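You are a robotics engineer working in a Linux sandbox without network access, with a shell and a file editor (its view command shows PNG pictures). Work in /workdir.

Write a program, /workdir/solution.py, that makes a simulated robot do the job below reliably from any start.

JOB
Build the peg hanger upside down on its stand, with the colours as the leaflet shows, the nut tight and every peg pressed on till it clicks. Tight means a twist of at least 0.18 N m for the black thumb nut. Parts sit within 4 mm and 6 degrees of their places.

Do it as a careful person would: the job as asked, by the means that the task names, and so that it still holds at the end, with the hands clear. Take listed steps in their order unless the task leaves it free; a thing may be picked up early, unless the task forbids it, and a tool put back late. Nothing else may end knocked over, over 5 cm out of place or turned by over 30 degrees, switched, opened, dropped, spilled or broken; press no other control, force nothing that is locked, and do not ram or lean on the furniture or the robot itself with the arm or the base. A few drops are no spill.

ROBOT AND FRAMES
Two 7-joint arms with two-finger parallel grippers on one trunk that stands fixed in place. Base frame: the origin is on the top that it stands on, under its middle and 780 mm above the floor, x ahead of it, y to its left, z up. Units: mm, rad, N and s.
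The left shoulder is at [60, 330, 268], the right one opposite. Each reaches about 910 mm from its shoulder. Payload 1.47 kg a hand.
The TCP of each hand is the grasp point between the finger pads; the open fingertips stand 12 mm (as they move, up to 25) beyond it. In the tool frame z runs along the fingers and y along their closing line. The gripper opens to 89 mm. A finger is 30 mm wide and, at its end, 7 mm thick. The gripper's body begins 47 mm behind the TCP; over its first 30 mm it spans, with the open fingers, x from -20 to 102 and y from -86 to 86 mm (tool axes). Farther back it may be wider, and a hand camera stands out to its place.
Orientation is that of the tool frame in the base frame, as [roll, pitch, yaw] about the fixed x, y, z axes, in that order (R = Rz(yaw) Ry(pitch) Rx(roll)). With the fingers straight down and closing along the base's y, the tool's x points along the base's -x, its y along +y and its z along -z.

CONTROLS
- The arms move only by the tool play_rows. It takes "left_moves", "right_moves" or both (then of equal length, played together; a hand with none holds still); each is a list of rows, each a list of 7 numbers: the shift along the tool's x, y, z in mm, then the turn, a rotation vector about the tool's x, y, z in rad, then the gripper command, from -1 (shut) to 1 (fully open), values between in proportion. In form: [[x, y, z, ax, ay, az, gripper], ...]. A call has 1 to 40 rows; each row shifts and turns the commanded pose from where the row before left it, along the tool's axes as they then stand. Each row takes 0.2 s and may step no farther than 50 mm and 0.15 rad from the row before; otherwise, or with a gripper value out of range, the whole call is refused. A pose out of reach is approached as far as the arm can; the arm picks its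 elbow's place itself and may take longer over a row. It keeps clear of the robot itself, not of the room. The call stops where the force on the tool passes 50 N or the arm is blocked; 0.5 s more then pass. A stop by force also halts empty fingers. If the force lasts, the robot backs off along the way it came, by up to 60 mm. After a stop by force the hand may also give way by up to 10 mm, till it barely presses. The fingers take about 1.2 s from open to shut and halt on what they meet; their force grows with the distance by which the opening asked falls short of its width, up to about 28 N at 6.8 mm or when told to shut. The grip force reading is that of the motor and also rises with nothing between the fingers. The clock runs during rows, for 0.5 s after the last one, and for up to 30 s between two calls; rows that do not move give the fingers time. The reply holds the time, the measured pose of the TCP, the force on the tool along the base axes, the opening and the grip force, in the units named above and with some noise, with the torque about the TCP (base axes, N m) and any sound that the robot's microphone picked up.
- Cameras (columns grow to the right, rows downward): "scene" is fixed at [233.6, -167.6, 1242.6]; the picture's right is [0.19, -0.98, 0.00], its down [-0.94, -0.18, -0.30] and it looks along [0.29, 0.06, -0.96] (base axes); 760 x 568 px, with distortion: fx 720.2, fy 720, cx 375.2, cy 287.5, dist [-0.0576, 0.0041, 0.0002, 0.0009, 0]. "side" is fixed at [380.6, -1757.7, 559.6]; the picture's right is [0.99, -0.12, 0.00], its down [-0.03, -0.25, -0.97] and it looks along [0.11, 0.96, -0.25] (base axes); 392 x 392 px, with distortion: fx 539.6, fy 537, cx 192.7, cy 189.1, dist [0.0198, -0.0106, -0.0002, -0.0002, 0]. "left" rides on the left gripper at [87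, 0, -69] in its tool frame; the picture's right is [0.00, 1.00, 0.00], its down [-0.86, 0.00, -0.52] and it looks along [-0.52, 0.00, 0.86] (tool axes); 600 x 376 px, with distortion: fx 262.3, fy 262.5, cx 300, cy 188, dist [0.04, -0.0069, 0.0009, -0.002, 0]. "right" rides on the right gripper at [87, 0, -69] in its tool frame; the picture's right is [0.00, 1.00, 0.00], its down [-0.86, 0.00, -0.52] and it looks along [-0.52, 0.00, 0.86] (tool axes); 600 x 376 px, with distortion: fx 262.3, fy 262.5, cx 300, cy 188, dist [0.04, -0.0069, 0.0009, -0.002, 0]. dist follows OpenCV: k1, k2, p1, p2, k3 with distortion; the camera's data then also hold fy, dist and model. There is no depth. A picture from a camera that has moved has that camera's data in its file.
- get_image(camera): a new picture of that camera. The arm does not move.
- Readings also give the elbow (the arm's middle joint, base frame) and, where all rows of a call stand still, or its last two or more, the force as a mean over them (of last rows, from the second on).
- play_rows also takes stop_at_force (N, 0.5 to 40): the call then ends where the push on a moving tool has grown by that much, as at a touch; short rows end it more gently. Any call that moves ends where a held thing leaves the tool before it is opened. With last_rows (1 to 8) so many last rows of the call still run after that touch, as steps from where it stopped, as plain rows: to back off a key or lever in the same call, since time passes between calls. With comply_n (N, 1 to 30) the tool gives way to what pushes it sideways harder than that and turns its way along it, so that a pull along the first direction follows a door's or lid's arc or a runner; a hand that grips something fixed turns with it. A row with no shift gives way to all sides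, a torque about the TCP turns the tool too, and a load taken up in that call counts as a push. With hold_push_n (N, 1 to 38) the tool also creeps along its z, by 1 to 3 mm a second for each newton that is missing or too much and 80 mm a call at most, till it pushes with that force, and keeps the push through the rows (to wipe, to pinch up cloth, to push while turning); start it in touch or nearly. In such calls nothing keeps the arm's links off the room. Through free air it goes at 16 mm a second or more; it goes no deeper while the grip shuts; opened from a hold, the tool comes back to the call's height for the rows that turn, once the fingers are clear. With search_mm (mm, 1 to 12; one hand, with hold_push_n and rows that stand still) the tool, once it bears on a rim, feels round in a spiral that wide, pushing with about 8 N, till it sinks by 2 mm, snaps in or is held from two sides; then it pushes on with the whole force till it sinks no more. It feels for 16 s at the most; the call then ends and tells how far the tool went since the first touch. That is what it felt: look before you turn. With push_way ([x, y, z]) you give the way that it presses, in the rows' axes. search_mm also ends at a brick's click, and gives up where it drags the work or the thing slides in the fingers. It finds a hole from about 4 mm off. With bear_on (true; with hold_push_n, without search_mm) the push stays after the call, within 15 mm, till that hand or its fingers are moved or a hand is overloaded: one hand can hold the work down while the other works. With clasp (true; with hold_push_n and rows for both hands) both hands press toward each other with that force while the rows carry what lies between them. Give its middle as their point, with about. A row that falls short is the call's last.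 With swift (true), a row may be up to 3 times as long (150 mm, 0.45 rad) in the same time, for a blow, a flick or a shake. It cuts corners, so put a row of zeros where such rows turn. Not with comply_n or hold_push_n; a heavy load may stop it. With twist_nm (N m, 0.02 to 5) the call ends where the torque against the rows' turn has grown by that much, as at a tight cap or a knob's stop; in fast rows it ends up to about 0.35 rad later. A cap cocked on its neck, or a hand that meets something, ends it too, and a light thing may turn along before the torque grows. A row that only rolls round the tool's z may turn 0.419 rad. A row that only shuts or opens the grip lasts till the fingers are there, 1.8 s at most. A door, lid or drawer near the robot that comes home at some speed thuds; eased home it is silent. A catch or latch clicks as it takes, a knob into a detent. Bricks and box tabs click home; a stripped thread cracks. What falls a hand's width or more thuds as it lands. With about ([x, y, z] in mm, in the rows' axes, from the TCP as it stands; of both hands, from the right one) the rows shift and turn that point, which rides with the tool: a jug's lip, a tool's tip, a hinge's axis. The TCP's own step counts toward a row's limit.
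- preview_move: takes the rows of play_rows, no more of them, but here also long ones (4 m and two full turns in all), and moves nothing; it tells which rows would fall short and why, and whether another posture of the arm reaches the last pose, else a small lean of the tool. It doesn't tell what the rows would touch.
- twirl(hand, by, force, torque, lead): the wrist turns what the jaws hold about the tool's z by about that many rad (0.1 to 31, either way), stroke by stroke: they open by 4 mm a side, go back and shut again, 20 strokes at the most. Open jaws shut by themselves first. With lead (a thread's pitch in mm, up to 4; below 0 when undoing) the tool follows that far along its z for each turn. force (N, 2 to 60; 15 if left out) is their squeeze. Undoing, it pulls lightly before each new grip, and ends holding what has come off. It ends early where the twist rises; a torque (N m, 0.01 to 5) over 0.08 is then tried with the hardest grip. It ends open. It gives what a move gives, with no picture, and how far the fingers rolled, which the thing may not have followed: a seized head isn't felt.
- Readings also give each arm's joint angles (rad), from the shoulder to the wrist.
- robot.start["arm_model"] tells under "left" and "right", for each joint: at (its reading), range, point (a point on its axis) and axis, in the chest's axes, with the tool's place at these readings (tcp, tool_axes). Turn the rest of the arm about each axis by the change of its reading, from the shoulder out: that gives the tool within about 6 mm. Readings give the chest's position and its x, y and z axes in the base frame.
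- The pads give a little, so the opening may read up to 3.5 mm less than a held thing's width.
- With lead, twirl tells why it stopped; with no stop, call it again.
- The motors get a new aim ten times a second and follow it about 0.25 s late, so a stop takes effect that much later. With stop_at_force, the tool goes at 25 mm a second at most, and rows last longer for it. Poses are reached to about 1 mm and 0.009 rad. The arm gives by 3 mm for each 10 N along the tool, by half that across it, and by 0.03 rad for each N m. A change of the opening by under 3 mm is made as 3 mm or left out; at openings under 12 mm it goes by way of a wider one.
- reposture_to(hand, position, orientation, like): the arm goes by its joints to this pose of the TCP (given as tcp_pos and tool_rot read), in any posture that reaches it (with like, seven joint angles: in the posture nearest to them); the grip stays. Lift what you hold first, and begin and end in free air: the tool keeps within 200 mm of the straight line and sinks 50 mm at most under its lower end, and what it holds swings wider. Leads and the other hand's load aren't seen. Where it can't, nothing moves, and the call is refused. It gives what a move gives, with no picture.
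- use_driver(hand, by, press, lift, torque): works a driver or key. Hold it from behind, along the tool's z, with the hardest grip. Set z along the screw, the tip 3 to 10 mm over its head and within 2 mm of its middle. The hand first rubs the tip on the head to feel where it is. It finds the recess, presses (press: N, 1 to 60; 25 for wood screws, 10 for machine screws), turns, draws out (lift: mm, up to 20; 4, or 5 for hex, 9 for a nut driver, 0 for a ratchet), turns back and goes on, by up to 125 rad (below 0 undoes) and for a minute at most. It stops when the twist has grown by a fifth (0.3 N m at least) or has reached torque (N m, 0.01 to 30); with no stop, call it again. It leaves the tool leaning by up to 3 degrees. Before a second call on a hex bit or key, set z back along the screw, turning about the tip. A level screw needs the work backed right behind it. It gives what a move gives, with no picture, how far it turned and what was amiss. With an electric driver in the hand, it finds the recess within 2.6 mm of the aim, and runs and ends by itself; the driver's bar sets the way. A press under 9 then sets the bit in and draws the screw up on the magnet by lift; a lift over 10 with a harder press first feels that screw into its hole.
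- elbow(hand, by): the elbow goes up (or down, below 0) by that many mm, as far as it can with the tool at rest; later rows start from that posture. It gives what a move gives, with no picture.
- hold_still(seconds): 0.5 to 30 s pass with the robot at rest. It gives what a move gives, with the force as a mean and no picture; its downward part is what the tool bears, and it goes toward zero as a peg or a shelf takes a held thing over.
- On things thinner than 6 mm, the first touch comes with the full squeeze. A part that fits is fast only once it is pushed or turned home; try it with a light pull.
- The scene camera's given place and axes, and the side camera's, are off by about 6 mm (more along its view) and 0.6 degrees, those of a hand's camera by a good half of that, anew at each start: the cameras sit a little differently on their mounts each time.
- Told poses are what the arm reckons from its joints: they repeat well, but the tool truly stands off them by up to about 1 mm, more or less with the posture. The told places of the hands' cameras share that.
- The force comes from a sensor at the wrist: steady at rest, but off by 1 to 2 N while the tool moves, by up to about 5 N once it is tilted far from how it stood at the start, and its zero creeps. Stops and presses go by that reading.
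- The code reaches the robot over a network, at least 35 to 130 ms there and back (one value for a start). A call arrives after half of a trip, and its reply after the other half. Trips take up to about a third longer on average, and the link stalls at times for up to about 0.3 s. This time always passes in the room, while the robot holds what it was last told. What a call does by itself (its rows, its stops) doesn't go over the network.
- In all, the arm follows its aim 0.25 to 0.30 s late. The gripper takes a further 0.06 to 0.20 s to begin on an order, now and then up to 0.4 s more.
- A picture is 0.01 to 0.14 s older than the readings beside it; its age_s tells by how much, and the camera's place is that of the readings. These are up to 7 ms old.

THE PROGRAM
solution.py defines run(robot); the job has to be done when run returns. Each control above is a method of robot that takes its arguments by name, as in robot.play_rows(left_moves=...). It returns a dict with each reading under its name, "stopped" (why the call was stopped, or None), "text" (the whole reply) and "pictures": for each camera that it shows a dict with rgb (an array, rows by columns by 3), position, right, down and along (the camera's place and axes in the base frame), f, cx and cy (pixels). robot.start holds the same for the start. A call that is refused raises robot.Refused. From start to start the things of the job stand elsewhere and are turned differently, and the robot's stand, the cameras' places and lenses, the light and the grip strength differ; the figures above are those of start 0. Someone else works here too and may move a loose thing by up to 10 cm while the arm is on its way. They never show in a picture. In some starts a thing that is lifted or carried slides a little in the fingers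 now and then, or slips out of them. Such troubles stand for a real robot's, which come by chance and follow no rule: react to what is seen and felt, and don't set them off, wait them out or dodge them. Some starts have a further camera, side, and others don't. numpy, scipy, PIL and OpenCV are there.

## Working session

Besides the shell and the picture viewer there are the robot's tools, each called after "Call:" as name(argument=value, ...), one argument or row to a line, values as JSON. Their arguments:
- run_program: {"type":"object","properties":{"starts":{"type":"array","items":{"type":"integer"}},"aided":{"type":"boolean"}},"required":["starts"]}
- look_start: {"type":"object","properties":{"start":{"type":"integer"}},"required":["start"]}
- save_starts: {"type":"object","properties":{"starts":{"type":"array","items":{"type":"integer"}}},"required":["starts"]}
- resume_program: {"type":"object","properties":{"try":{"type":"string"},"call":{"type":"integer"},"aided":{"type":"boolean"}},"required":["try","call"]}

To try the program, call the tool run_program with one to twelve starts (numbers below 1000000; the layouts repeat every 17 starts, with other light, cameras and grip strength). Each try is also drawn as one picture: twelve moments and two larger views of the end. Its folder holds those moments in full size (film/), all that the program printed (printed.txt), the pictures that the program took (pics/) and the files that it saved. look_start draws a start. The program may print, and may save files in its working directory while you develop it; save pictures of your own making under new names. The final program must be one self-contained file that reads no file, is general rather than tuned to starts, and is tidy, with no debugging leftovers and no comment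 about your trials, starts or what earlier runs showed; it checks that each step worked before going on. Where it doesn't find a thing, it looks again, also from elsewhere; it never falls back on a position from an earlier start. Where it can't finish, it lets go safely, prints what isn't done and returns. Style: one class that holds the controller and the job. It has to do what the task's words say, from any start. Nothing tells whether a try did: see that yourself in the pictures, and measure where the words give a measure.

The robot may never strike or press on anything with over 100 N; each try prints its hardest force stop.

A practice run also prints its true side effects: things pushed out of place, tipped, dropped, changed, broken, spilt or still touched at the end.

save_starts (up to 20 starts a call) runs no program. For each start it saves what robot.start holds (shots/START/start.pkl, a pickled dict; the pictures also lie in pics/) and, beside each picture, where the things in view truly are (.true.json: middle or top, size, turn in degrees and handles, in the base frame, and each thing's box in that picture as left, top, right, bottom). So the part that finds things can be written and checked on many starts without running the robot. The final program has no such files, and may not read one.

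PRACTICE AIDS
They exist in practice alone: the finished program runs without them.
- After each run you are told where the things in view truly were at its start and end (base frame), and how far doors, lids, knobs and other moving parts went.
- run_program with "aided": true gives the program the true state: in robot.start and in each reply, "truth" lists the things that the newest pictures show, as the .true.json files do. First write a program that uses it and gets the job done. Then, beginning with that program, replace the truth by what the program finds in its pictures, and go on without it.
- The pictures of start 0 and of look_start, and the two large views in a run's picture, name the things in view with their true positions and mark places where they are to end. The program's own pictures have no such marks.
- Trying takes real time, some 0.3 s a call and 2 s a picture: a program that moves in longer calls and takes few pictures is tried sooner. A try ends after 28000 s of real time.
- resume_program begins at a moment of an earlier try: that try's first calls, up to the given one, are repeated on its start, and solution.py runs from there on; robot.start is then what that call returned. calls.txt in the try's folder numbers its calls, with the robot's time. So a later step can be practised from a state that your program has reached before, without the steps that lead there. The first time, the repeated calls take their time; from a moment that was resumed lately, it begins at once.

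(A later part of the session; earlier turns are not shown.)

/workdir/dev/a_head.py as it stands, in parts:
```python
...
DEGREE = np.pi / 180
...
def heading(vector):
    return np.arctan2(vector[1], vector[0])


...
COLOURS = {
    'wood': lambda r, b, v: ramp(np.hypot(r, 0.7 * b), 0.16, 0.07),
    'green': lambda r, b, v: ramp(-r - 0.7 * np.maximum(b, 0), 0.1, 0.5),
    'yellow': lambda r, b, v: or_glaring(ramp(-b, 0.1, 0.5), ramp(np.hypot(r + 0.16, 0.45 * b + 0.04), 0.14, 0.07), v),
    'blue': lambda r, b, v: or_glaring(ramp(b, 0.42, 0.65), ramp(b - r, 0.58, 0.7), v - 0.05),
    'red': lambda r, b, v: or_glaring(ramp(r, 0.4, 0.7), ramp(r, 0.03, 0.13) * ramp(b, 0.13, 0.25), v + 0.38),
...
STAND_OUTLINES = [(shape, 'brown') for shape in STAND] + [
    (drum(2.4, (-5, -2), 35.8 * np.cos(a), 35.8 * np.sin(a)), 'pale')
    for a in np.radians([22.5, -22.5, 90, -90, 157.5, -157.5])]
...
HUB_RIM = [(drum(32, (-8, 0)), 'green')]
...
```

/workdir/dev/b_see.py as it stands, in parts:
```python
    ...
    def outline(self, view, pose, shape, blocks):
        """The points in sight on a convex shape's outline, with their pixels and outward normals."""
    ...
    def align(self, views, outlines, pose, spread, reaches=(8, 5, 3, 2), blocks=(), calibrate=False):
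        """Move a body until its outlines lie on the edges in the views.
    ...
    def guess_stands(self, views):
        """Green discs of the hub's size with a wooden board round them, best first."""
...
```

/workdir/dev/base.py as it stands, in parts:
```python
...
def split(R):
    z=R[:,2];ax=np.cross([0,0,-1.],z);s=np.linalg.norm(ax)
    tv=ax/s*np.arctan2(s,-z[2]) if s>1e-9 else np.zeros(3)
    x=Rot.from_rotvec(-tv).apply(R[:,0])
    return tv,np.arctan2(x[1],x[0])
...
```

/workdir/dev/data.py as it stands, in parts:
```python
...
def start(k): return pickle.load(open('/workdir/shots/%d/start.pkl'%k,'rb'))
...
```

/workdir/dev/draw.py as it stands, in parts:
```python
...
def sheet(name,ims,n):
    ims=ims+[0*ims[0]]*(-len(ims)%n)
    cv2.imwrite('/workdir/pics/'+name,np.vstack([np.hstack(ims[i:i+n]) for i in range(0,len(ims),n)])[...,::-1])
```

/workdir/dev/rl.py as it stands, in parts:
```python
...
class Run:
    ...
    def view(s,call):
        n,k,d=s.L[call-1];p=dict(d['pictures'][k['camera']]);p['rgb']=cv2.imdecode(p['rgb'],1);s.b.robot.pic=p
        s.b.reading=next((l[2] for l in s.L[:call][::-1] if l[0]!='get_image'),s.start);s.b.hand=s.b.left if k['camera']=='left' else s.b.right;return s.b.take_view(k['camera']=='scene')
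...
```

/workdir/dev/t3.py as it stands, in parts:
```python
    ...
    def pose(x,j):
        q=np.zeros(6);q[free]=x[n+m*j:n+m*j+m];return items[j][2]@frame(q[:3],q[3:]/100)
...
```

```bash
cd /workdir/dev; cat c_move.py; cat rl.py; cat z_debug.py
```

```text
    # Moving

    def call(self, control, **arguments):
        self.reading = getattr(self.robot, control)(**arguments)
        self.heard += ''.join(line for line in self.reading['text'].splitlines() if line.startswith('heard'))

    def moves(self, rows):
        return {f'{self.hand.name}_moves': rows}

    def play(self, poses, step=45.0, **options):
        """Move through the poses; False if the hand was stopped or fell short, or the arm touched something."""
        rows = rows_through([self.aim, *poses, poses[-1]], self.opening, step)
        for first in range(0, len(rows), 40):
            self.call('play_rows', **self.moves(rows[first:first + 40]), **options)
            hindered = self.reading['stopped'] or 'leant on' in self.reading['text']
            if hindered or 'out of reach' in self.reading['text']:
                break
        miss = apart(self.tool, poses[-1]) + 100 * norm(turn_of(inverse(self.tool) @ poses[-1]))
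        arrived = miss < 6 and not hindered
        self.aim = poses[-1] if arrived else self.tool
        return arrived

    def creep(self, goal, step=5.0, force=6.0):
        """Go slowly from where the hand truly is to the goal; False if it touches something on the way."""
        self.aim = self.tool
        return self.play([goal], step, stop_at_force=force)

    def set_opening(self, opening):
        self.opening = min(opening, FULL_OPENING)
        self.call('play_rows', **self.moves(rows_through([self.aim, self.aim], self.opening)))

    def wrist_of(self, tool):
        """The wrist's place, counted from the shoulder."""
        along = tool[:3, 2]
        behind = tool[:3, 3] - WRIST_BEHIND * along - self.hand.shoulder
        return behind - WRIST_ASIDE * unit(behind - (behind @ along) * along)

    def forearm_at(self, tool):
        """The forearm's frame with the elbow up: it lies in the wrist, with its z along the housing."""
        wrist = self.wrist_of(tool)
        span = norm(wrist)
        corner = np.arccos(np.clip((span ** 2 + LOWER_ARM ** 2 - UPPER_ARM ** 2) / (2 * span * LOWER_ARM), -1, 1))
        slope = corner + FOREARM_KINK - np.arcsin(wrist[2] / span)
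        return frame(self.hand.shoulder + wrist, heading(wrist) * Z) @ frame(turn=(slope - QUARTER) * Y)

    def limbs_at(self, tool, fingers):
        return np.concatenate([carry(tool, HAND + fingers), carry(self.forearm_at(tool), FOREARM)])

    def bearing(self, tool):
        return heading(tool[:3, 3] - self.hand.shoulder)

    def wrist_turn(self, tool):
        """Roughly the angle of the last joint, counted as on the right arm."""
        return wrap(self.bearing(tool) - yaw_and_lean(tool)[0])

    def raised(self, tool, height):
        """The tool at that height at least, pointing away from the shoulder as far as the arm's reach needs."""
        place, axis = frame((*tool[:2, 3], max(height, tool[2, 3]))), -spin(self.bearing(tool))[:3, 1]
        for lean in np.radians(range(0, 46, 2)):
            pose = place @ frame(turn=lean * axis) @ frame(-tool[:3, 3]) @ tool
            if norm(self.wrist_of(pose)) < ARM_SPAN - 12:
                break
        return pose

    def room_at(self, tool, obstacles):
        """The distance of the hand, with what it holds, from the obstacles."""
        load = list(carry(self.held.grip, PARTS[self.held.name].blocks)) if self.held else []
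        opening = self.width if self.held else max(self.width, self.opening)
        return gap(self.limbs_at(tool, finger_blocks(opening) + load), obstacles)

    def arc_to(self, goal):
        """Poses from here round the shoulder to the goal that turn the wrist the way its range allows."""
        def polar(tool):
            yaw, lean = yaw_and_lean(tool)
            radius = norm((tool[:3, 3] - self.hand.shoulder)[:2])
            return np.array([self.bearing(tool), radius, tool[2, 3], self.wrist_turn(tool), *lean])

        first, last = polar(self.aim), polar(goal)
        joint = -self.hand.side * self.read('joint angles')[6]
        first[3] = joint + wrap(first[3] - joint)
        change = last - first
        count = int(max(apart(self.aim, goal) / 38, norm([change[0] - change[3], *change[4:]]) / 0.13)) + 2
        return [frame(self.hand.shoulder * (1, 1, 0), bearing * Z) @ frame((radius, 0, height))
                @ pointing_down(-turn, lean) for bearing, radius, height, turn, *lean in np.linspace(first, last, count)]

    def step_out(self, back=0):
        """Draw back so far along the fingers or upward; where the way up would be blocked, go sideways instead."""
        obstacles = self.obstacles()
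        room = self.room_at(self.aim, obstacles)

        def tightness(step):
            way = steps_through([self.aim, step.tool, self.raised(step.tool, 220)], 12)
            return 5 * max(0, *(min(room + apart(pose, self.aim) / 20, 5) - self.room_at(pose, obstacles)
                                for pose in way))

        steps = [SimpleNamespace(cost=0, tool=backed(self.aim, back)),
                 SimpleNamespace(cost=1, tool=backed(self.aim, 0, back))]
        steps += [SimpleNamespace(cost=10 + length / 10, tool=shifted(self.aim, carry(spin(way), (length, 0, rise))))
                  for way in np.arange(12) * QUARTER / 3 for length in (20, 45, 80) for rise in (0, 30)]
        step, _ = cheapest(steps, tightness)
        if apart(step.tool, self.aim) > 1:
            self.play([step.tool], 15)

    def cross(self, goal):
        """Go up and across, at the lowest clear height, to over the goal."""
        self.step_out()
        obstacles, arc = self.obstacles(), self.arc_to(goal)

        def tightness(route):
            route.poses = [self.raised(pose, route.height) for pose in arc]
            return sum(max(22 - self.room_at(pose, obstacles), 0) for pose in route.poses)

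        route, _ = cheapest([SimpleNamespace(cost=height / 100, height=height) for height in CROSSING_HEIGHTS],
                            tightness)
        arrived = self.play(route.poses[:1] + route.poses)
        self.raise_elbow()
        return arrived

    def raise_elbow(self):
        """Turns of the tool make the elbow drift aside, toward the wall and the work."""
        aside = carry(inverse(self.forearm_at(self.tool)), self.read('elbow'))[1]
        if abs(aside) > 80:
            self.call('elbow', hand=self.hand.name, by=200)

    @property
    def flipped(self):
        """Whether a steep lean has turned the wrist over, which leaves it little range."""
        return abs(self.read('joint angles')[4]) > 1.9

    def ease_arm(self):
        """Hold the tool upright at an easy distance from the shoulder, with the wrist the right way up."""
        way = (self.aim[:3, 3] - self.hand.shoulder) * (1, 1, 0)
        place = self.aim[:3, 3] + unit(way) * np.clip(norm(way), 380, 600) - way
        if not self.flipped:
            self.cross(shifted(pointing_down(yaw_and_lean(self.aim)[0]), place))
            return
        self.step_out()
        self.play([self.raised(self.aim, 380)])
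        like = [-self.hand.side * heading(way), 0, 0, 1.8, 0, 1.4, 0]
        self.call('reposture_to', hand=self.hand.name, position=[*place[:2], 380],
                  orientation=[np.pi, 0, heading(way)], like=like)
        self.aim = self.tool

    def travel(self, goal):
        """Go up, across and down to the goal; False if that fails or the load is lost."""
        loaded = bool(self.held)
        for attempt in range(3):
            if attempt or self.flipped:
                self.ease_arm()
            if self.cross(goal) and (np.allclose(self.aim, goal, atol=0.01) or self.creep(goal, 30, 10)):
                return True
            if loaded and not self.still_holding():
                break
        return False

    def reach_cost(self, *poses):
        """Ask the robot whether it gets through the poses, coming from above; infinite if not."""
        arc = [self.raised(pose, 185) for pose in self.arc_to(poses[0])]
        rows = rows_through([self.aim, *arc[:-1:4], arc[-1], *poses], self.opening, 1000, 1.0)
        return np.inf if 'fall short' in self.robot.preview_move(**self.moves(rows))['text'] else 0

    def still_holding(self):
        if self.held and abs(self.width - self.held.width) > min(4, self.held.width / 2):
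            print(f'The {self.held.name} part slipped out of the fingers.')
            self.held = None
        return bool(self.held)

    def park(self):
        """Take the working hand to where it waits, high up and clear of the work."""
        place = frame(self.hand.shoulder + REST[self.hand.name])
        self.opening = FULL_OPENING
        if not self.travel(place @ pointing_down(self.bearing(place))):
            raise RuntimeError(f'the {self.hand.name} hand does not get out of the way')

    def use(self, hand):
        if hand is not self.hand:
            self.park()
            self.hand = hand
            self.aim, self.opening = self.tool, self.width
        if self.flipped:
            self.ease_arm()

    def hands_for(self, pose):
        """Both hands, the nearer one first; the working hand keeps its turn where that matters little."""
        return sorted((self.left, self.right),
                      key=lambda hand: norm(pose[:3, 3] - hand.shoulder) - 80 * (hand is self.hand))

    def facing(self, pose):
        """The frame on the board under a pose, with its x pointing away from the shoulder."""
        return frame((*pose[:2, 3], self.board[2, 3]), self.bearing(pose) * Z)

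    def viewpoint(self, ground, x, y, height, yaw, pitch):
        """The tool with the camera at that place over the ground, or higher where there is no room."""
        tool = pointing_down(yaw * DEGREE, pitch * DEGREE * Y)
        tool = ground @ shifted(tool, (x, y, height) - carry(tool, self.hand.camera[:3, 3]))
        while gap(self.limbs_at(tool, finger_blocks(FULL_OPENING)), self.obstacles()) < 15:
            tool = shifted(tool, 15 * Z)
        return tool

    def view_from(self, tool):
        self.opening = FULL_OPENING
        self.travel(tool)
        return self.take_view()

    def views_over(self, ground, places):
        return [self.view_from(self.viewpoint(ground, *place)) for place in places]

    def view_down_on(self, spot):
        """A view from straight over a spot; None if the hand does not get there."""
        options = [SimpleNamespace(cost=index, tool=self.viewpoint(self.facing(spot), 0, 0, SEARCH_HEIGHT, *attitude))
                   for index, attitude in enumerate(SEARCH_ATTITUDES)]
        best, _ = cheapest(options, lambda option: self.strain(option.tool, [], self.obstacles()),
                           lambda option: self.reach_cost(option.tool))
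        return best and self.view_from(best.tool)

    # Planning

    def obstacles(self, but=None):
        if self.stand is None:
            return []
        return self.fixed_blocks(but) + self.blocks_of(without(self.loose, but)) + self.pins

    def strain(self, tool, fingers, obstacles):
        """How awkward a pose is for the room, the reach and the wrist; infinite where it cannot be taken."""
        span, turn = norm(self.wrist_of(tool)), abs(self.wrist_turn(tool))
        folded = min(span, norm(self.wrist_of(backed(tool, HOVER))))
        if span > ARM_SPAN - 5 or folded < 135 or turn > 2.9 or tool[2, 2] > -STEEP:
            return np.inf
        limbs = self.limbs_at(tool, fingers)
        if gap(limbs, carry(self.board, GROUND)) < 0.7:
            return np.inf
        way_in = [carry(backed(tool, HOVER, rise), HAND + fingers) for rise in (0, 50)]
        room = gap(np.concatenate([limbs, *way_in]), obstacles)
        return np.inf if room < 0.5 else 60 * ramp(room, 3, 0.5) + 30 * (
            ramp(room, 14, 2) + ramp(span, ARM_SPAN - 45, ARM_SPAN) + ramp(folded, 230, 135) + ramp(turn, 2.2, 2.9)
            + ramp(-tool[2, 2], 0.7, STEEP) + 2 * ramp(-tool[:3, 2] @ self.forearm_at(tool)[:3, 2], 0.9, 0.99))

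    def grasps(self, part):
        """The ways to grip a part, with the lowest corner of the pads just over its underside."""
        model, axes = model_of(part.name, part.pose), part.pose[:3, :3]
        upright = np.argmax(abs(axes[2]))
        down = -axes[:, upright] * np.sign(axes[2, upright])
        for (point, line, width, room, cost), side, pitch in itertools.product(model.handles, (1, -1), PITCHES):
            middle, across = carry(part.pose, point), side * axes @ line
            along = unit(across[2] * across - Z)
            attitude = np.eye(4)
            attitude[:3, :3] = np.transpose([np.cross(across, along), across, along]) @ frame(turn=pitch * Y)[:3, :3]
            slant, _, steepness = down @ attitude[:3, :3]
            if abs(across[2]) > 0.45 or steepness < 0.5:
                continue
            depth = min(((carry(part.pose, model.blocks[0]) - middle) @ down).max() - 2, room)
            cost += 30 * abs(slant) + 20 * abs(across[2]) + 8 * (pitch < 0)
            cannot_stand_it_up = attitude[:3, 2] @ axes[:, 2] > -STEEP
            cost += 120 * cannot_stand_it_up
            if part.name == 'arm':
                cost += 15 * (attitude[:3, 0] @ axes[:, 0] > 0)
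            for play, lift, offset, extra in FINGER_SETTINGS:
                aside = np.clip(39 * slant * (depth < 20) + offset, -13, 13)
                beyond = min((depth - lift - 15 * abs(slant) + aside * slant) / steepness, 11)
                if beyond > -3:
                    tool = shifted(attitude, middle - carry(attitude, (aside, 0, fingertip(width) - beyond)))
                    yield SimpleNamespace(cost=cost + extra, grip=inverse(tool) @ part.pose, width=width,
                                          opening=width + play)

    def grasp_strain(self, part, grasp, obstacles):
        tool = part.pose @ inverse(grasp.grip)
        repeats = sum(apart(tool, failed) + 80 * norm(turn_of(inverse(tool) @ failed)) < 25
                      for failed in self.failed_grasps)
        return 25 * repeats + self.strain(tool, finger_blocks(grasp.opening, fingertip(grasp.width)), obstacles)

    def grasp_cost(self, part, more_obstacles=()):
        """The cost of the best grasp by the hand whose turn it would be."""
        obstacles = self.obstacles(but=part) + list(more_obstacles)
        working, self.hand = self.hand, self.hands_for(part.pose)[0]
        _, cost = cheapest(list(self.grasps(part)), lambda grasp: self.grasp_strain(part, grasp, obstacles))
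        self.hand = working
        return cost

    def place_of(self, seat):
        return (seat.on.pose if seat.on else self.hub) @ seat.offset

    def tool_on(self, seat, grasp):
        return shifted(self.place_of(seat), 1.5 * Z) @ inverse(grasp.grip)

    def best_seat(self, grasp, seats, obstacles, *extras):
        """The seat that suits this grip best, and its cost."""
        fingers = finger_blocks(grasp.width + 12, fingertip(grasp.width))
        return cheapest(seats, lambda seat: self.strain(self.tool_on(seat, grasp), fingers, obstacles), *extras)

    def seat_reach_cost(self, seat):
        tool = self.tool_on(seat, self.held)
        return self.reach_cost(backed(tool, LOOKOUT, PARTS[self.held.name].entry + 10), tool)

    def plan(self, part, seats=()):
        """The best grasp that the arm can reach and that, if seats are given, fits one of them."""
        obstacles = self.obstacles(but=part)

        def reach_cost(grasp):
            tool = part.pose @ inverse(grasp.grip)
            return self.reach_cost(backed(tool, HOVER), tool)

        return cheapest(list(self.grasps(part)), lambda grasp: self.grasp_strain(part, grasp, obstacles),
                        lambda grasp: self.best_seat(grasp, seats, obstacles)[1] if seats else 0, reach_cost)[0]

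    def plan_slide(self, part):
        """The best way to draw a part along the board with shut fingertips; None if there is none."""
        obstacles, blocks, options = self.obstacles(), np.array(self.blocks_of([part])), []
        top = np.append(blocks.mean((0, 1))[:2], np.max(carry(part.pose, PARTS[part.name].rough[0][0])[:, 2]))
        for way, length in itertools.product(np.arange(16) * QUARTER / 4, (50, 90, 130)):
            shift = length * spin(way)[:3, 0]
            moved = SimpleNamespace(name=part.name, pose=shifted(part.pose, shift))
            room = gap(np.concatenate([blocks + share * shift for share in np.linspace(12 / length, 1, 12)]), obstacles)
            if room > 1 and self.on_board(frame(top + 1.4 * shift)) and top[2] < self.stand[2, 3]:
                cost = self.grasp_cost(moved) + length / 5 + 40 * ramp(room, 10, 1)
                for yaw, pitch in itertools.product(np.arange(12) * QUARTER / 3, np.radians([0, 25, -25, 40, 55])):
                    tool = pointing_down(yaw, pitch * Y)
                    edge = carry(tool, (-15 * np.sign(pitch), 0, fingertip(0)))
                    options.append(SimpleNamespace(cost=cost, shift=shift, tool=shifted(tool, top - edge)))

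        def strain(slide):
            return max(self.strain(shifted(slide.tool, share * slide.shift), finger_blocks(0), obstacles)
                       for share in (0, 0.3, 0.6, 1))

        return cheapest(options, strain, lambda slide: self.reach_cost(
            backed(slide.tool, HOVER, 10), slide.tool, shifted(slide.tool, slide.shift)))[0]

    def spare_seats(self, part):
        """Places on the board with room round them, clear of the hanger.

        A part that lay is stood up, or else laid down again; an arm is heeled over, with room for the lower finger.
        """
        corners, obstacles, seats = PARTS[part.name].blocks, self.obstacles(), []
        attitudes, lift = [np.eye(4)], 0
        if lies(part.pose) and part.name == 'arm':
            attitudes, lift = [frame(turn=HEEL * np.sign(part.pose[2, 1]) * X)], 4.5
        elif lies(part.pose):
            attitudes.append(part.pose)
        turns = np.arange(0, 4, 1 if part.name == 'arm' and not lift else 0.5) * QUARTER
        for x, y, turn, attitude in itertools.product(range(-320, 321, 32), range(-150, 61, 30), turns, attitudes):
            place = self.rested(part.name, self.board @ spin(turn) @ attitude, carry(self.board, (x, y, 0)))
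            outline = carry(inverse(self.board) @ place, corners[0])[:, :2]
            if (norm(outline, axis=1).min() > 170 and abs(outline[:, 0]).max() < BOARD_X[1] - 15
                    and outline[:, 1].min() > BOARD_Y[0] + 15):
                room = gap(carry(place, corners), obstacles)
                cost = 100 - 2 * room + apart(place, self.tool) / 20 + 300 * lies(place)
                if room > 12:
                    on = SimpleNamespace(pose=shifted(place, lift * Z))
                    seats.append(SimpleNamespace(cost=cost, on=on, offset=np.eye(4)))
        return seats
import pickle,glob,sys,numpy as np,cv2
np.set_printoptions(precision=2,suppress=True,linewidth=170)
def load(run):
    from fixglob import folder;d=folder(run);s,L,snaps=pickle.load(open(d+'/log.pkl','rb'));return s,[l for l in L if l[0]!='preview_move'],snaps
exec("".join(open("/workdir/dev/"+f).read() for f in ("a_head.py","b_see.py","c_move.py","d_job.py")))
from draw import crop,sheet
class Replay:
    def __init__(s,start): s.start=start
    def get_image(s,camera): return {'pictures':{camera:s.pic}}
    def preview_move(s,**k): return {'text':''}
class Run:
    def __init__(s,run):
        s.start,s.L,s.snaps=load(run);s.b=PegHangerBuilder(Replay(s.start))
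        s.pics=[i for i,l in enumerate(s.L,1) if l[0]=='get_image']
    def state(s,call):
        s.b.__dict__.update(pickle.loads(s.snaps[max([k for k in s.snaps if k<=call] or [min(s.snaps)])]));return s.b
    def view(s,call):
        n,k,d=s.L[call-1];p=dict(d['pictures'][k['camera']]);p['rgb']=cv2.imdecode(p['rgb'],1);s.b.robot.pic=p
        s.b.reading=next((l[2] for l in s.L[:call][::-1] if l[0]!='get_image'),s.start);s.b.hand=s.b.left if k['camera']=='left' else s.b.right;return s.b.take_view(k['camera']=='scene')
    def truth(s,call,name): return [t for t in s.L[call-1][2].get('truth',[]) if name in t['name']]


# ---- development only ----
import sys, pickle, time, traceback, os
np.set_printoptions(precision=2, suppress=True, linewidth=200)
class _Robot:
    def __init__(s, robot):
        s.r=robot; s.start=robot.start; s.Refused=robot.Refused; s.n=0; s.pics=0; s.log=[]; s.truth=robot.start.get('truth',[])
    def __getattr__(s, name):
        def f(**k):
            r=getattr(s.r,name)(**k); s.n+=name!='preview_move'; s.pics+=name=='get_image'
            if r.get('truth'): s.truth=r['truth']
            d={a:b for a,b in r.items() if a!='pictures'}
            if name=='get_image': d['pictures']={c:{**p,'rgb':cv2.imencode('.png',np.asarray(p['rgb'],np.uint8))[1]} for c,p in r['pictures'].items()}
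            s.log.append((name,k,d))
            if name=='preview_move':
                if 'short' in r['text']: _out('  preview:',r['text'][28:150])
            elif name!='get_image':
                h=_state['b'].hand.name
                ex=' | '.join(l for l in r['text'].split('\n') if not l.startswith(('time','left_','right_','chest','right joints','left joints')))
                ex=ex.replace("the force on the tool changed by as much as was asked; the commanded pose now lies on the row's line, as far along as the tool got",'touch')
                _out('  #%d %s t%.0f'%(s.n,name[:5],r['time']),h[0],r[h+'_tcp_pos'],'F',r[h+'_ft_force'],'w',r[h+'_grip_width'],'j',' '.join('%.1f'%x for x in r[h+'_joint angles']),ex)
            return r
        return f
_depth=[0]; _file=open('trace.txt','w'); _state={}
def _out(*a): print(' '*_depth[0]+' '.join(str(x) for x in a),file=_file,flush=True)
def _f(x):
    if isinstance(x,np.ndarray) and x.shape==(4,4):
        if x[2,2]<-0.3:
            y,l=yaw_and_lean(x); return 'T(%.1f %.1f %.1f y%.1f p%.0f r%.0f)'%(*x[:3,3],y/DEGREE,l[1]/DEGREE,l[0]/DEGREE)
        return 'P(%.1f %.1f %.1f y%.1f t%.1f)'%(*x[:3,3],heading(x[:,0])/DEGREE,np.arccos(min(x[2,2],1))/DEGREE)
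    if isinstance(x,SimpleNamespace):
        if hasattr(x,'name'): return x.name+_f(x.pose)+('s%.2f'%x.score if hasattr(x,'score') else '')
        if hasattr(x,'shift'): return 'slide(c%.0f %s %s)'%(x.cost,_f(x.tool),x.shift)
        if hasattr(x,'opening'): return 'grasp(c%.0f o%.0f %s)'%(x.cost,x.opening,_f(inverse(x.grip)))
        if hasattr(x,'offset'): return 'seat'+_f(_state['b'].place_of(x))
        if hasattr(x,'support'): return 'fit(%s %.2f n%d)'%(_f(x.pose),x.support,x.count)
        return '.'
    if isinstance(x,(list,tuple)): return '[%d]'%len(x) if len(x)>3 else '['+' '.join(_f(y) for y in x)+']'
    if isinstance(x,float): return '%.2f'%x
    return str(x) if not isinstance(x,np.ndarray) else '~'
def _true(name,pose):
    c=carry(pose,[0,0,10 if name=='arm' else PARTS[name].height/2]); tt=[t for t in _state['b'].robot.truth if name+' ' in t['name']+' ']
    if not tt: return ''
    t=min(tt,key=lambda t:norm(t['centre']-c)); return 'TRUE %s y%s t%s d%s'%(t['centre'],t['yaw'],t['tilt'],(t['centre']-c).round(1))
def _wrap(name,extra=None,enter=False):
    g=getattr(PegHangerBuilder,name,None)
    if g is None: return
    def f(s,*a,**k):
        t0=time.process_time()
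        if enter: _out('>',name,*[_f(x) for x in a],'call',s.robot.n); _depth[0]+=1
        if name in('mount','tighten','straighten'): _snap(s)
        if name!='measure_built' or sys._getframe(1).f_code.co_name!='sits': _state['last']=_state['fits']=[]
        try: r=g(s,*a,**k)
        finally: _depth[0]-=enter
        if name=='measure_built' and sys._getframe(1).f_code.co_name=='sits': return r
        if name=='match_hands': _out('  offset',s.left.offset[:3,3],turn_of(s.left.offset)/DEGREE,'at stand',(inverse(s.left.offset)@s.stand-s.stand)[:3,3],'mount',s.left.mount_error[:3,3],turn_of(s.left.mount_error)/DEGREE)
        if name=='inspect': _out('  skews',np.round([s.skew(a.pose)/DEGREE for a in s.built_parts('arm')],1),'stray -','hub',np.round((inverse(s.stand)@s.hub)[:2,3],1),'TRUE',sorted((round(t['yaw']/90+3)%4,int(wrap(t['yaw'],90))) for t in s.robot.truth if 'hanger arm' in t['name'] and 95<t['centre'][2]<101),[t['yaw']-45 for t in s.robot.truth if 'hub' in t['name']])
        if name=='examine' and sys._getframe(1).f_code.co_name!='pick': return r
        _out('<' if enter else '=',name,*([] if enter else [_f(x) for x in a[:1]]),'->',_f(r),extra(s,a,r) if extra else '','pic',s.robot.pics,'%.1fs'%(time.process_time()-t0))
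        return r
    setattr(PegHangerBuilder,name,f)
_snaps={}
def _snap(s):
    ps=s.loose+s.built; vs=[p.views for p in ps]
    for p in ps: p.views=[]
    _snaps[s.robot.n]=pickle.dumps({k:v for k,v in s.__dict__.items() if k!='robot'})
    for p,v in zip(ps,vs): p.views=v
_align=PegHangerBuilder.align
def _al(s,*a,**k):
    r=_align(s,*a,**k); _state.setdefault('fits',[]).append(r); return r
PegHangerBuilder.align=_al
_fits=lambda s,a,r:' '.join(_f(x) for x in _state['fits'][-3:])
for _n in ('mount','fetch','pick','insert','put_aside','hunt','tighten','survey','clear_round_stand','press','straighten','inspect','press_from_above','match_hands','park','ease_arm','slide_out'): _wrap(_n,enter=True)
for _n in ('plan','plan_slide','lower','feel_in','travel','calibrate','find_leaflet','read_leaflet','release'): _wrap(_n)
_wrap('find',lambda s,a,r:' '.join(_f(p)+' '+_true(p.name,p.pose) for p in s.loose if p.name==a[0]))
_wrap('measure_grip',lambda s,a,r:' '.join('%.2f n%d'%(f.support,f.count) for f in _state['fits'])+' slid '+str((_state['fits'][-1].pose-_state['fits'][0].pose)[:3,3].round(1))+' now '+_f(s.tool@s.held.grip)+_true(s.held.name,s.tool@s.held.grip) if s.held else '')
_wrap('measure_hanger',_fits);_wrap('examine',lambda s,a,r:_true(r.name,r.pose) if r else '');_wrap('bears_twist',lambda s,a,r:s.read('wrist_torque'));_wrap('measure_hub',_fits);_wrap('measure_built',lambda s,a,r:_fits(s,a,r)+_true(a[0].name,a[0].pose));_wrap('sits',lambda s,a,r:_f(_state['last'][0])+_true(a[0].name,a[0].pose));_wrap('swing',lambda s,a,r:'%.2f'%(a[1]/DEGREE))
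def _loud(name):
    g=getattr(PegHangerBuilder,name)
    def f(s):
        try: return g(s)
        except RuntimeError: raise
        except Exception: print(traceback.format_exc()[-700:]); raise
    setattr(PegHangerBuilder,name,f)
_loud('build');_loud('withdraw')
def run(robot):
    r=_Robot(robot); b=_state['b']=PegHangerBuilder(r)
    try: b.run()
    except Exception: print(traceback.format_exc()[-700:])
    finally:
        print('calls',r.n,'pics',r.pics,'time',b.reading['time'],'cpu %.0f'%time.process_time())
        pickle.dump((r.start,r.log,_snaps),open('log.pkl','wb'))
```

```bash
cd /workdir; ls runs/027_start103 runs/027_start103/pics | head -60; head -c 3000 runs/027_start103/printed.txt
```

```text
runs/027_start103:
calls.txt
film
film.png
log.pkl
pics
printed.txt
solution.py
trace.txt

runs/027_start103/pics:
000_left.json
000_left.png
000_right.json
000_right.png
000_scene.json
000_scene.png
000_side.json
000_side.png
003_scene.json
003_scene.png
009_right.json
009_right.png
017_right.json
017_right.png
020_right.json
020_right.png
023_right.json
023_right.png
026_right.json
026_right.png
030_right.json
030_right.png
035_right.json
035_right.png
039_right.json
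039_right.png
043_right.json
043_right.png
048_right.json
048_right.png
053_right.json
053_right.png
057_right.json
057_right.png
060_right.json
060_right.png
064_right.json
064_right.png
068_right.json
068_right.png
070_right.json
070_right.png
074_right.json
074_right.png
078_right.json
078_right.png
082_right.json
082_right.png
087_right.json
Stopped: the stand and the leaflet are not to be seen.
Not done: 4 x arm not mounted, 1 x disc not mounted, 1 x nut not mounted, nut not tight, arms not lined up.
calls 77 pics 25 time 159.2 cpu 4
```

```bash
cd /workdir/dev; cat draw.py; cat > e17.py <<'E'
from rl import *
R=Run('027_start103'); b=R.b
print(R.pics)
v=R.view(R.pics[0]); g=b.guess_stands([v]); print([ (x[:3,3],heading(x[:,0])/DEGREE) for x in g], b.wood)
print([t for t in R.start['truth'] if 'stand' in t['name'] or 'hub' in t['name']])
b.stand=b.hub=g[0]; b.wood={}
views=[R.view(c) for c in R.pics[1:12]]
print(b.wood)
ims=[np.uint8(v.rgb) for v in views]
rim=b.align(views,HUB_RIM,b.stand,(20,20,1,0,0,0),(30,15,8,3),calibrate=True); print(rim.pose[:3,3],rim.support,rim.count,b.right.mount_error)
fit=b.align(views,STAND_OUTLINES,rim.pose,(20,20,2,0,0,0.1),(14,8,5,3,2),calibrate=True); print(fit.pose[:3,3],heading(fit.pose[:,0])/DEGREE,fit.support,fit.count,fit.shares,b.right.mount_error)
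for im,v in zip(ims,views):
    for sh,c in STAND_OUTLINES+HUB_RIM:
        l=b.outline(v,fit.pose,sh,())
        if l:
            for p in l[1][::2]: cv2.circle(im,(int(p[0]),int(p[1])),0,(255,0,255),-1)
ims.append(ims[0]*0)
cv2.imwrite('/workdir/pics/c9_a.png',np.vstack([np.hstack(ims[i:i+3]) for i in range(0,12,3)])[...,::-1])
E
python e17.py; grep -v '#' ../runs/027_start103/trace.txt | grep -v travel | head -30
```

```text
import cv2,numpy as np
def crop(b,v,pose,outlines,carry,size=45,zoom=4,at=None,blocks=()):
    c=b.project(v,carry(pose,[at if at is not None else np.vstack([s for s,_ in outlines]).mean(0)]))[0]
    M=np.float32([[zoom,0,(size-c[0])*zoom],[0,zoom,(size-c[1])*zoom]])
    im=cv2.warpAffine(np.uint8(np.clip(255*(v.rgb/255)**0.75,0,255)),M,(2*size*zoom,)*2,flags=cv2.INTER_CUBIC)
    for s,_ in outlines:
        l=b.outline(v,pose,s,blocks)
        if l:
            for p in l[1]: cv2.circle(im,tuple(int(round(x)) for x in M@[*p,1]),1,(255,0,255),-1)
    return im
def sheet(name,ims,n):
    ims=ims+[0*ims[0]]*(-len(ims)%n)
    cv2.imwrite('/workdir/pics/'+name,np.vstack([np.hstack(ims[i:i+n]) for i in range(0,len(ims),n)])[...,::-1])
[2, 6, 12, 14, 17, 19, 22, 26, 29, 32, 36, 40, 43, 45, 48, 51, 53, 56, 59, 63, 67, 70, 74, 75, 76]
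[(array([ 202., -679.,   89.]), np.float64(121.0)), (array([ 271., -691.,   89.]), np.float64(-53.00000000000001))] {'scene': array([ 0.22, -0.22,  5.15], dtype=float32)}
[]
{'right': array([ 0.18, -0.3 ,  5.06], dtype=float32)}
[ 197.26 -677.62   88.81] 0.052303860523038606 42 [[ 1.    0.   -0.   -5.31]
 [-0.    1.    0.01 11.51]
 [ 0.   -0.01  1.   -6.41]
 [ 0.    0.    0.    1.  ]]
[ 197.77 -679.8    87.8 ] 122.07080987430767 0.061774851050486045 197 {0: np.float64(0.06063268892794376), 1: np.float64(0.08130081300813008), 2: np.float64(0.09066666666666667), 3: np.float64(0.008620689655172414), 4: np.float64(0.07758620689655173), 5: np.float64(0.03260869565217391), 6: np.float64(0.07865168539325842), 7: np.float64(0.07526881720430108), 8: np.float64(0.043010752688172046), 9: np.float64(0.015625), 10: np.float64(0.046875)} [[  1.     0.02  -0.    -2.47]
 [ -0.02   1.    -0.    10.12]
 [  0.     0.     1.   -10.9 ]
 [  0.     0.     0.     1.  ]]
> survey call 0
 > park call 0
 < park -> None  pic 0 0.0s
 > ease_arm call 8
 < ease_arm -> None  pic 2 0.0s
 = calibrate [11] -> False  pic 12 0.7s
 = calibrate [11] -> False  pic 23 0.8s
> park call 76
< park -> None  pic 25 0.0s
```

View /workdir/pics/c9_a.png

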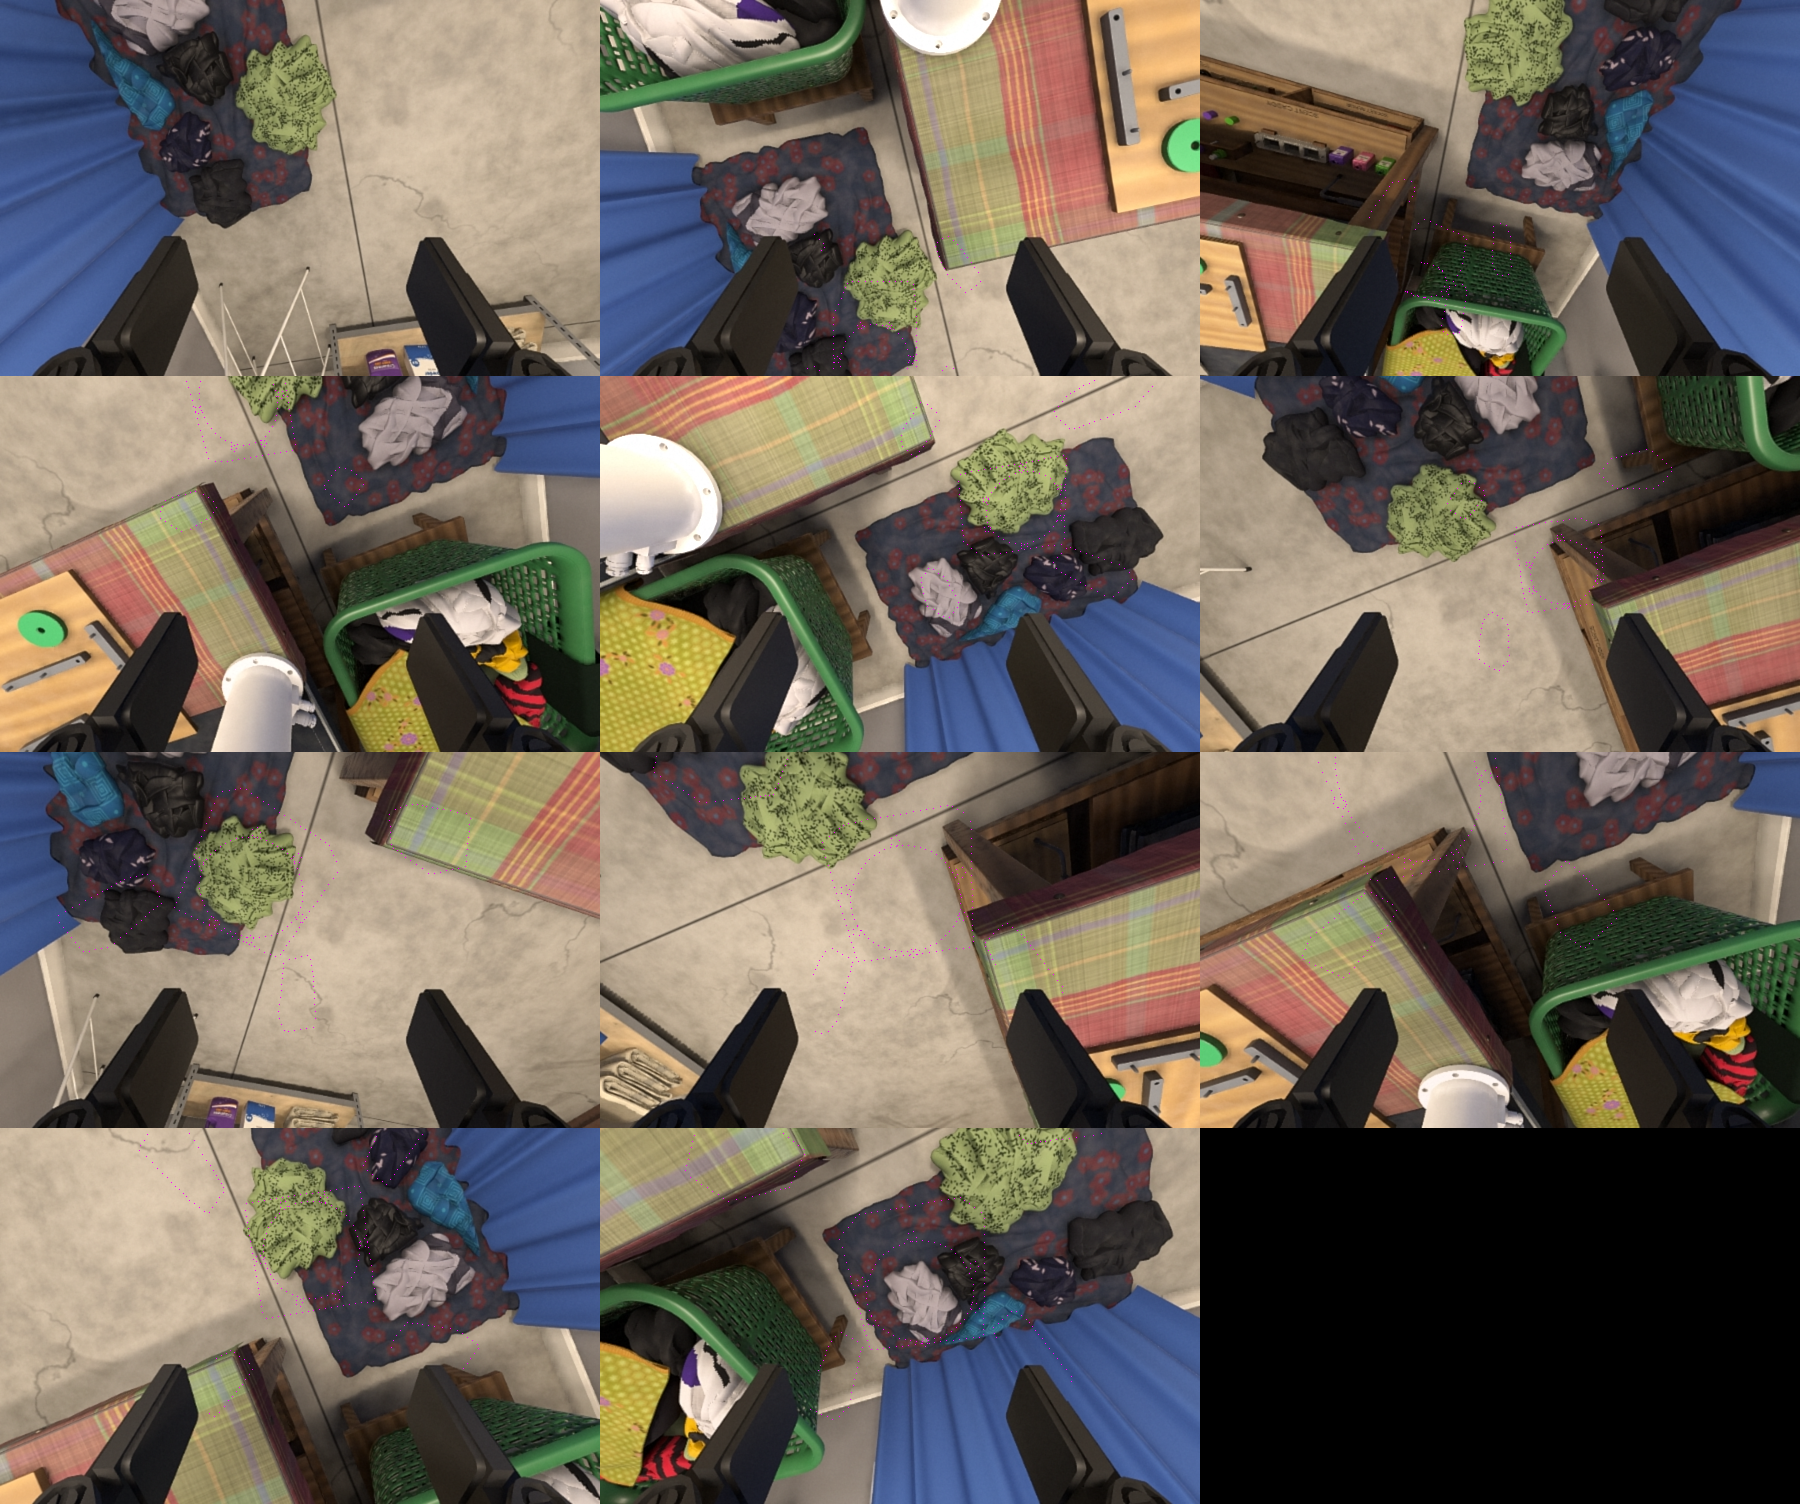

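```bash
cd /workdir/dev; cat e12.py; cat > e17.py <<'E'
from rl import *
R=Run('027_start103'); b=R.b
v=R.view(R.pics[0])
r,bl,vv=cv2.split(v.tone)
ims=[np.uint8(v.rgb)]+[np.uint8(255*np.dstack([COLOURS[c](r,bl,vv)]*3)) for c in ('wood','green')]
sheet('c9_b.png',ims,3)
print(b.wood)
E
python e17.py; ls ../shots | wc -l; ls ../shots | tr '\n' ' '; ls ../runs | sed 's/.*start//' | sort -un | tr '\n' ' '
```

```text
from rl import *
import time
for run in ('024_start11','024_start3','024_start12','024_start13','024_start15','024_start16'):
    R=Run(run);b=R.state(0);old=list(b.loose)
    pics=[k for k in R.pics if R.L[k-1][1]['camera']=='right'][:11]
    vs=[R.view(k) for k in pics]; b.loose=[]; t=time.time()
    for n in b.needed: b.find(n,vs)
    d=[min(b.misfit(p.name,p.pose,q.pose) if p.name=='arm' else apart(p.pose,q.pose) for q in old if q.name==p.name) for p in b.loose]
    print(run,len(b.loose),'diff %.2f'%max(d),' '.join('%s%.2f'%(p.name[0],p.score) for p in b.loose),'%.0fs'%(time.time()-t))
# forearm model against j6
R=Run('024_start3');b=R.state(0);o=[]
for i,l in enumerate(R.L,1):
    if l[0]=='play_rows':
        b.hand=b.left if 'left_moves' in l[1] else b.right; b.reading=l[2]
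        F=b.forearm_at(b.tool); aside=carry(inverse(F),b.read('elbow'))[1]
        if abs(aside)<50: o.append((np.arccos(-b.tool[:3,2]@F[:3,2]),b.read('joint angles')[5]))
o=np.array(o);print(np.polyfit(*o.T,1),np.std(o[:,0]-o[:,1]),o[np.argsort(o[:,0])[:8]].T)
{'scene': array([ 0.22, -0.22,  5.15], dtype=float32)}
17
0 1 10 11 12 13 14 15 16 2 3 4 5 6 7 8 9 0 1 2 3 4 5 6 7 8 9 10 11 12 13 14 15 16 100 101 102 103 104 105 106 107 108 109 110 111 
```

View /workdir/pics/c9_b.png

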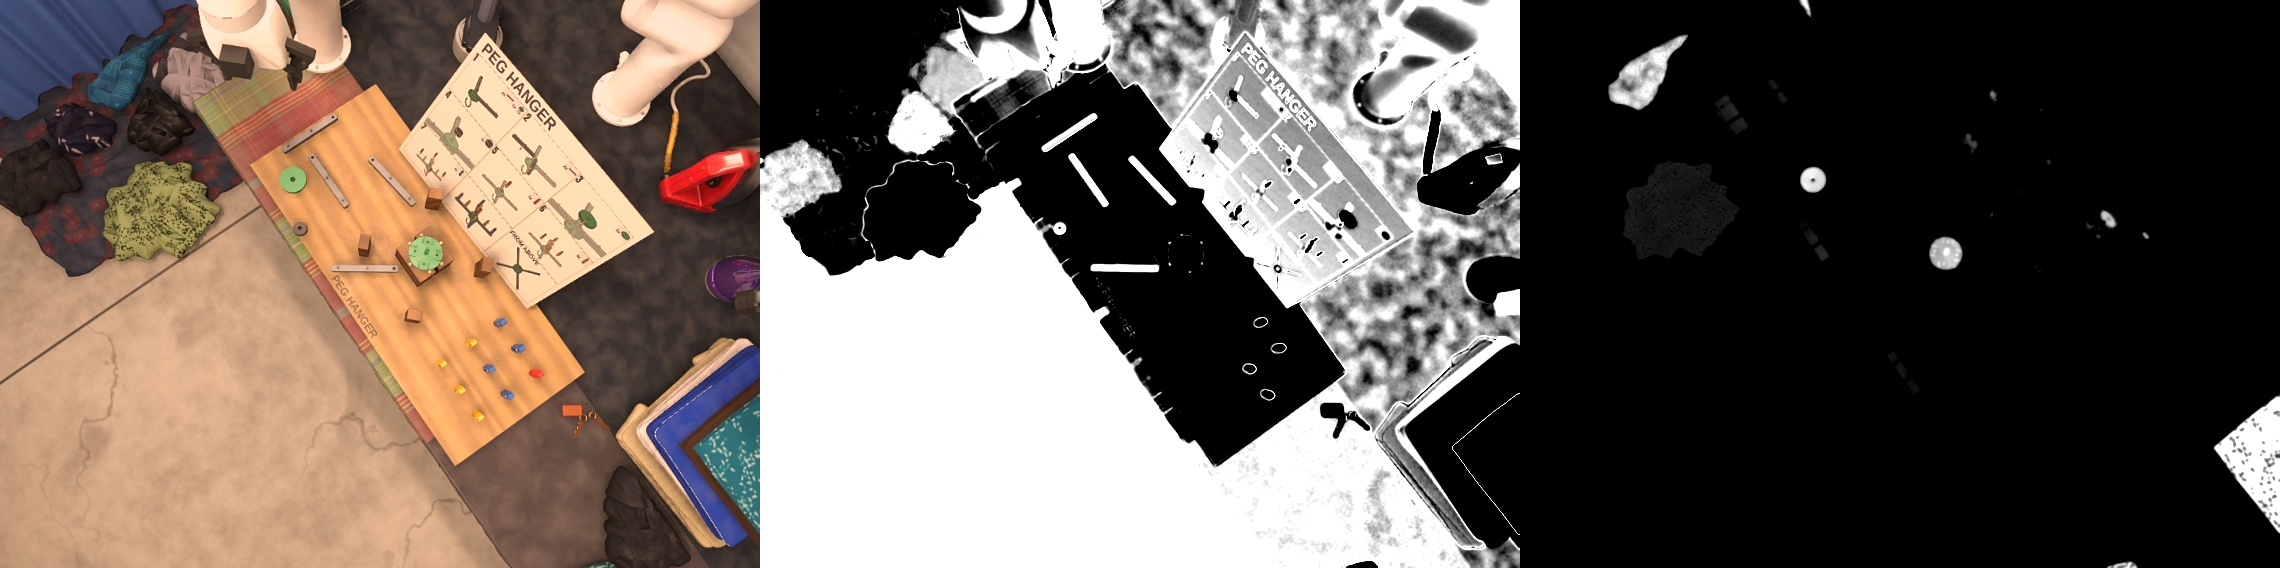

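Call:
save_starts(
  starts=[200,201,202,203,204,205,206,207,208,209,210,211,212,213,214,215,216,217,218,219],
)

```text
shots/200: start.pkl, pics/000_scene.true.json, pics/000_right.true.json, pics/000_left.true.json, pics/000_side.true.json
shots/201: start.pkl, pics/000_scene.true.json, pics/000_right.true.json, pics/000_left.true.json, pics/000_side.true.json
shots/202: start.pkl, pics/000_scene.true.json, pics/000_right.true.json, pics/000_left.true.json, pics/000_side.true.json
shots/203: start.pkl, pics/000_scene.true.json, pics/000_right.true.json, pics/000_left.true.json, pics/000_side.true.json
shots/204: start.pkl, pics/000_scene.true.json, pics/000_right.true.json, pics/000_left.true.json, pics/000_side.true.json
shots/205: start.pkl, pics/000_scene.true.json, pics/000_right.true.json, pics/000_left.true.json, pics/000_side.true.json
shots/206: start.pkl, pics/000_scene.true.json, pics/000_right.true.json, pics/000_left.true.json, pics/000_side.true.json
shots/207: start.pkl, pics/000_scene.true.json, pics/000_right.true.json, pics/000_left.true.json, pics/000_side.true.json
shots/208: start.pkl, pics/000_scene.true.json, pics/000_right.true.json, pics/000_left.true.json, pics/000_side.true.json
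shots/209: start.pkl, pics/000_scene.true.json, pics/000_right.true.json, pics/000_left.true.json, pics/000_side.true.json
shots/210: start.pkl, pics/000_scene.true.json, pics/000_right.true.json, pics/000_left.true.json, pics/000_side.true.json
shots/211: start.pkl, pics/000_scene.true.json, pics/000_right.true.json, pics/000_left.true.json, pics/000_side.true.json
shots/212: start.pkl, pics/000_scene.true.json, pics/000_right.true.json, pics/000_left.true.json, pics/000_side.true.json
shots/213: start.pkl, pics/000_scene.true.json, pics/000_right.true.json, pics/000_left.true.json, pics/000_side.true.json
shots/214: start.pkl, pics/000_scene.true.json, pics/000_right.true.json, pics/000_left.true.json, pics/000_side.true.json
shots/215: start.pkl, pics/000_scene.true.json, pics/000_right.true.json, pics/000_left.true.json, pics/000_side.true.json
shots/216: start.pkl, pics/000_scene.true.json, pics/000_right.true.json, pics/000_left.true.json, pics/000_side.true.json
shots/217: start.pkl, pics/000_scene.true.json, pics/000_right.true.json, pics/000_left.true.json, pics/000_side.true.json
shots/218: start.pkl, pics/000_scene.true.json, pics/000_right.true.json, pics/000_left.true.json, pics/000_side.true.json
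shots/219: start.pkl, pics/000_scene.true.json, pics/000_right.true.json, pics/000_left.true.json, pics/000_side.true.json
```

Call:
save_starts(
  starts=[220,221,222,223,224,225,226,227,228,229,230,231,232,233,234,235,236,237,238,239],
)

```text
shots/220: start.pkl, pics/000_scene.true.json, pics/000_right.true.json, pics/000_left.true.json, pics/000_side.true.json
shots/221: start.pkl, pics/000_scene.true.json, pics/000_right.true.json, pics/000_left.true.json, pics/000_side.true.json
shots/222: start.pkl, pics/000_scene.true.json, pics/000_right.true.json, pics/000_left.true.json, pics/000_side.true.json
shots/223: start.pkl, pics/000_scene.true.json, pics/000_right.true.json, pics/000_left.true.json, pics/000_side.true.json
shots/224: start.pkl, pics/000_scene.true.json, pics/000_right.true.json, pics/000_left.true.json, pics/000_side.true.json
shots/225: start.pkl, pics/000_scene.true.json, pics/000_right.true.json, pics/000_left.true.json, pics/000_side.true.json
shots/226: start.pkl, pics/000_scene.true.json, pics/000_right.true.json, pics/000_left.true.json, pics/000_side.true.json
shots/227: start.pkl, pics/000_scene.true.json, pics/000_right.true.json, pics/000_left.true.json, pics/000_side.true.json
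shots/228: start.pkl, pics/000_scene.true.json, pics/000_right.true.json, pics/000_left.true.json, pics/000_side.true.json
shots/229: start.pkl, pics/000_scene.true.json, pics/000_right.true.json, pics/000_left.true.json, pics/000_side.true.json
shots/230: start.pkl, pics/000_scene.true.json, pics/000_right.true.json, pics/000_left.true.json, pics/000_side.true.json
shots/231: start.pkl, pics/000_scene.true.json, pics/000_right.true.json, pics/000_left.true.json, pics/000_side.true.json
shots/232: start.pkl, pics/000_scene.true.json, pics/000_right.true.json, pics/000_left.true.json, pics/000_side.true.json
shots/233: start.pkl, pics/000_scene.true.json, pics/000_right.true.json, pics/000_left.true.json, pics/000_side.true.json
shots/234: start.pkl, pics/000_scene.true.json, pics/000_right.true.json, pics/000_left.true.json, pics/000_side.true.json
shots/235: start.pkl, pics/000_scene.true.json, pics/000_right.true.json, pics/000_left.true.json, pics/000_side.true.json
shots/236: start.pkl, pics/000_scene.true.json, pics/000_right.true.json, pics/000_left.true.json, pics/000_side.true.json
shots/237: start.pkl, pics/000_scene.true.json, pics/000_right.true.json, pics/000_left.true.json, pics/000_side.true.json
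shots/238: start.pkl, pics/000_scene.true.json, pics/000_right.true.json, pics/000_left.true.json, pics/000_side.true.json
shots/239: start.pkl, pics/000_scene.true.json, pics/000_right.true.json, pics/000_left.true.json, pics/000_side.true.json
```

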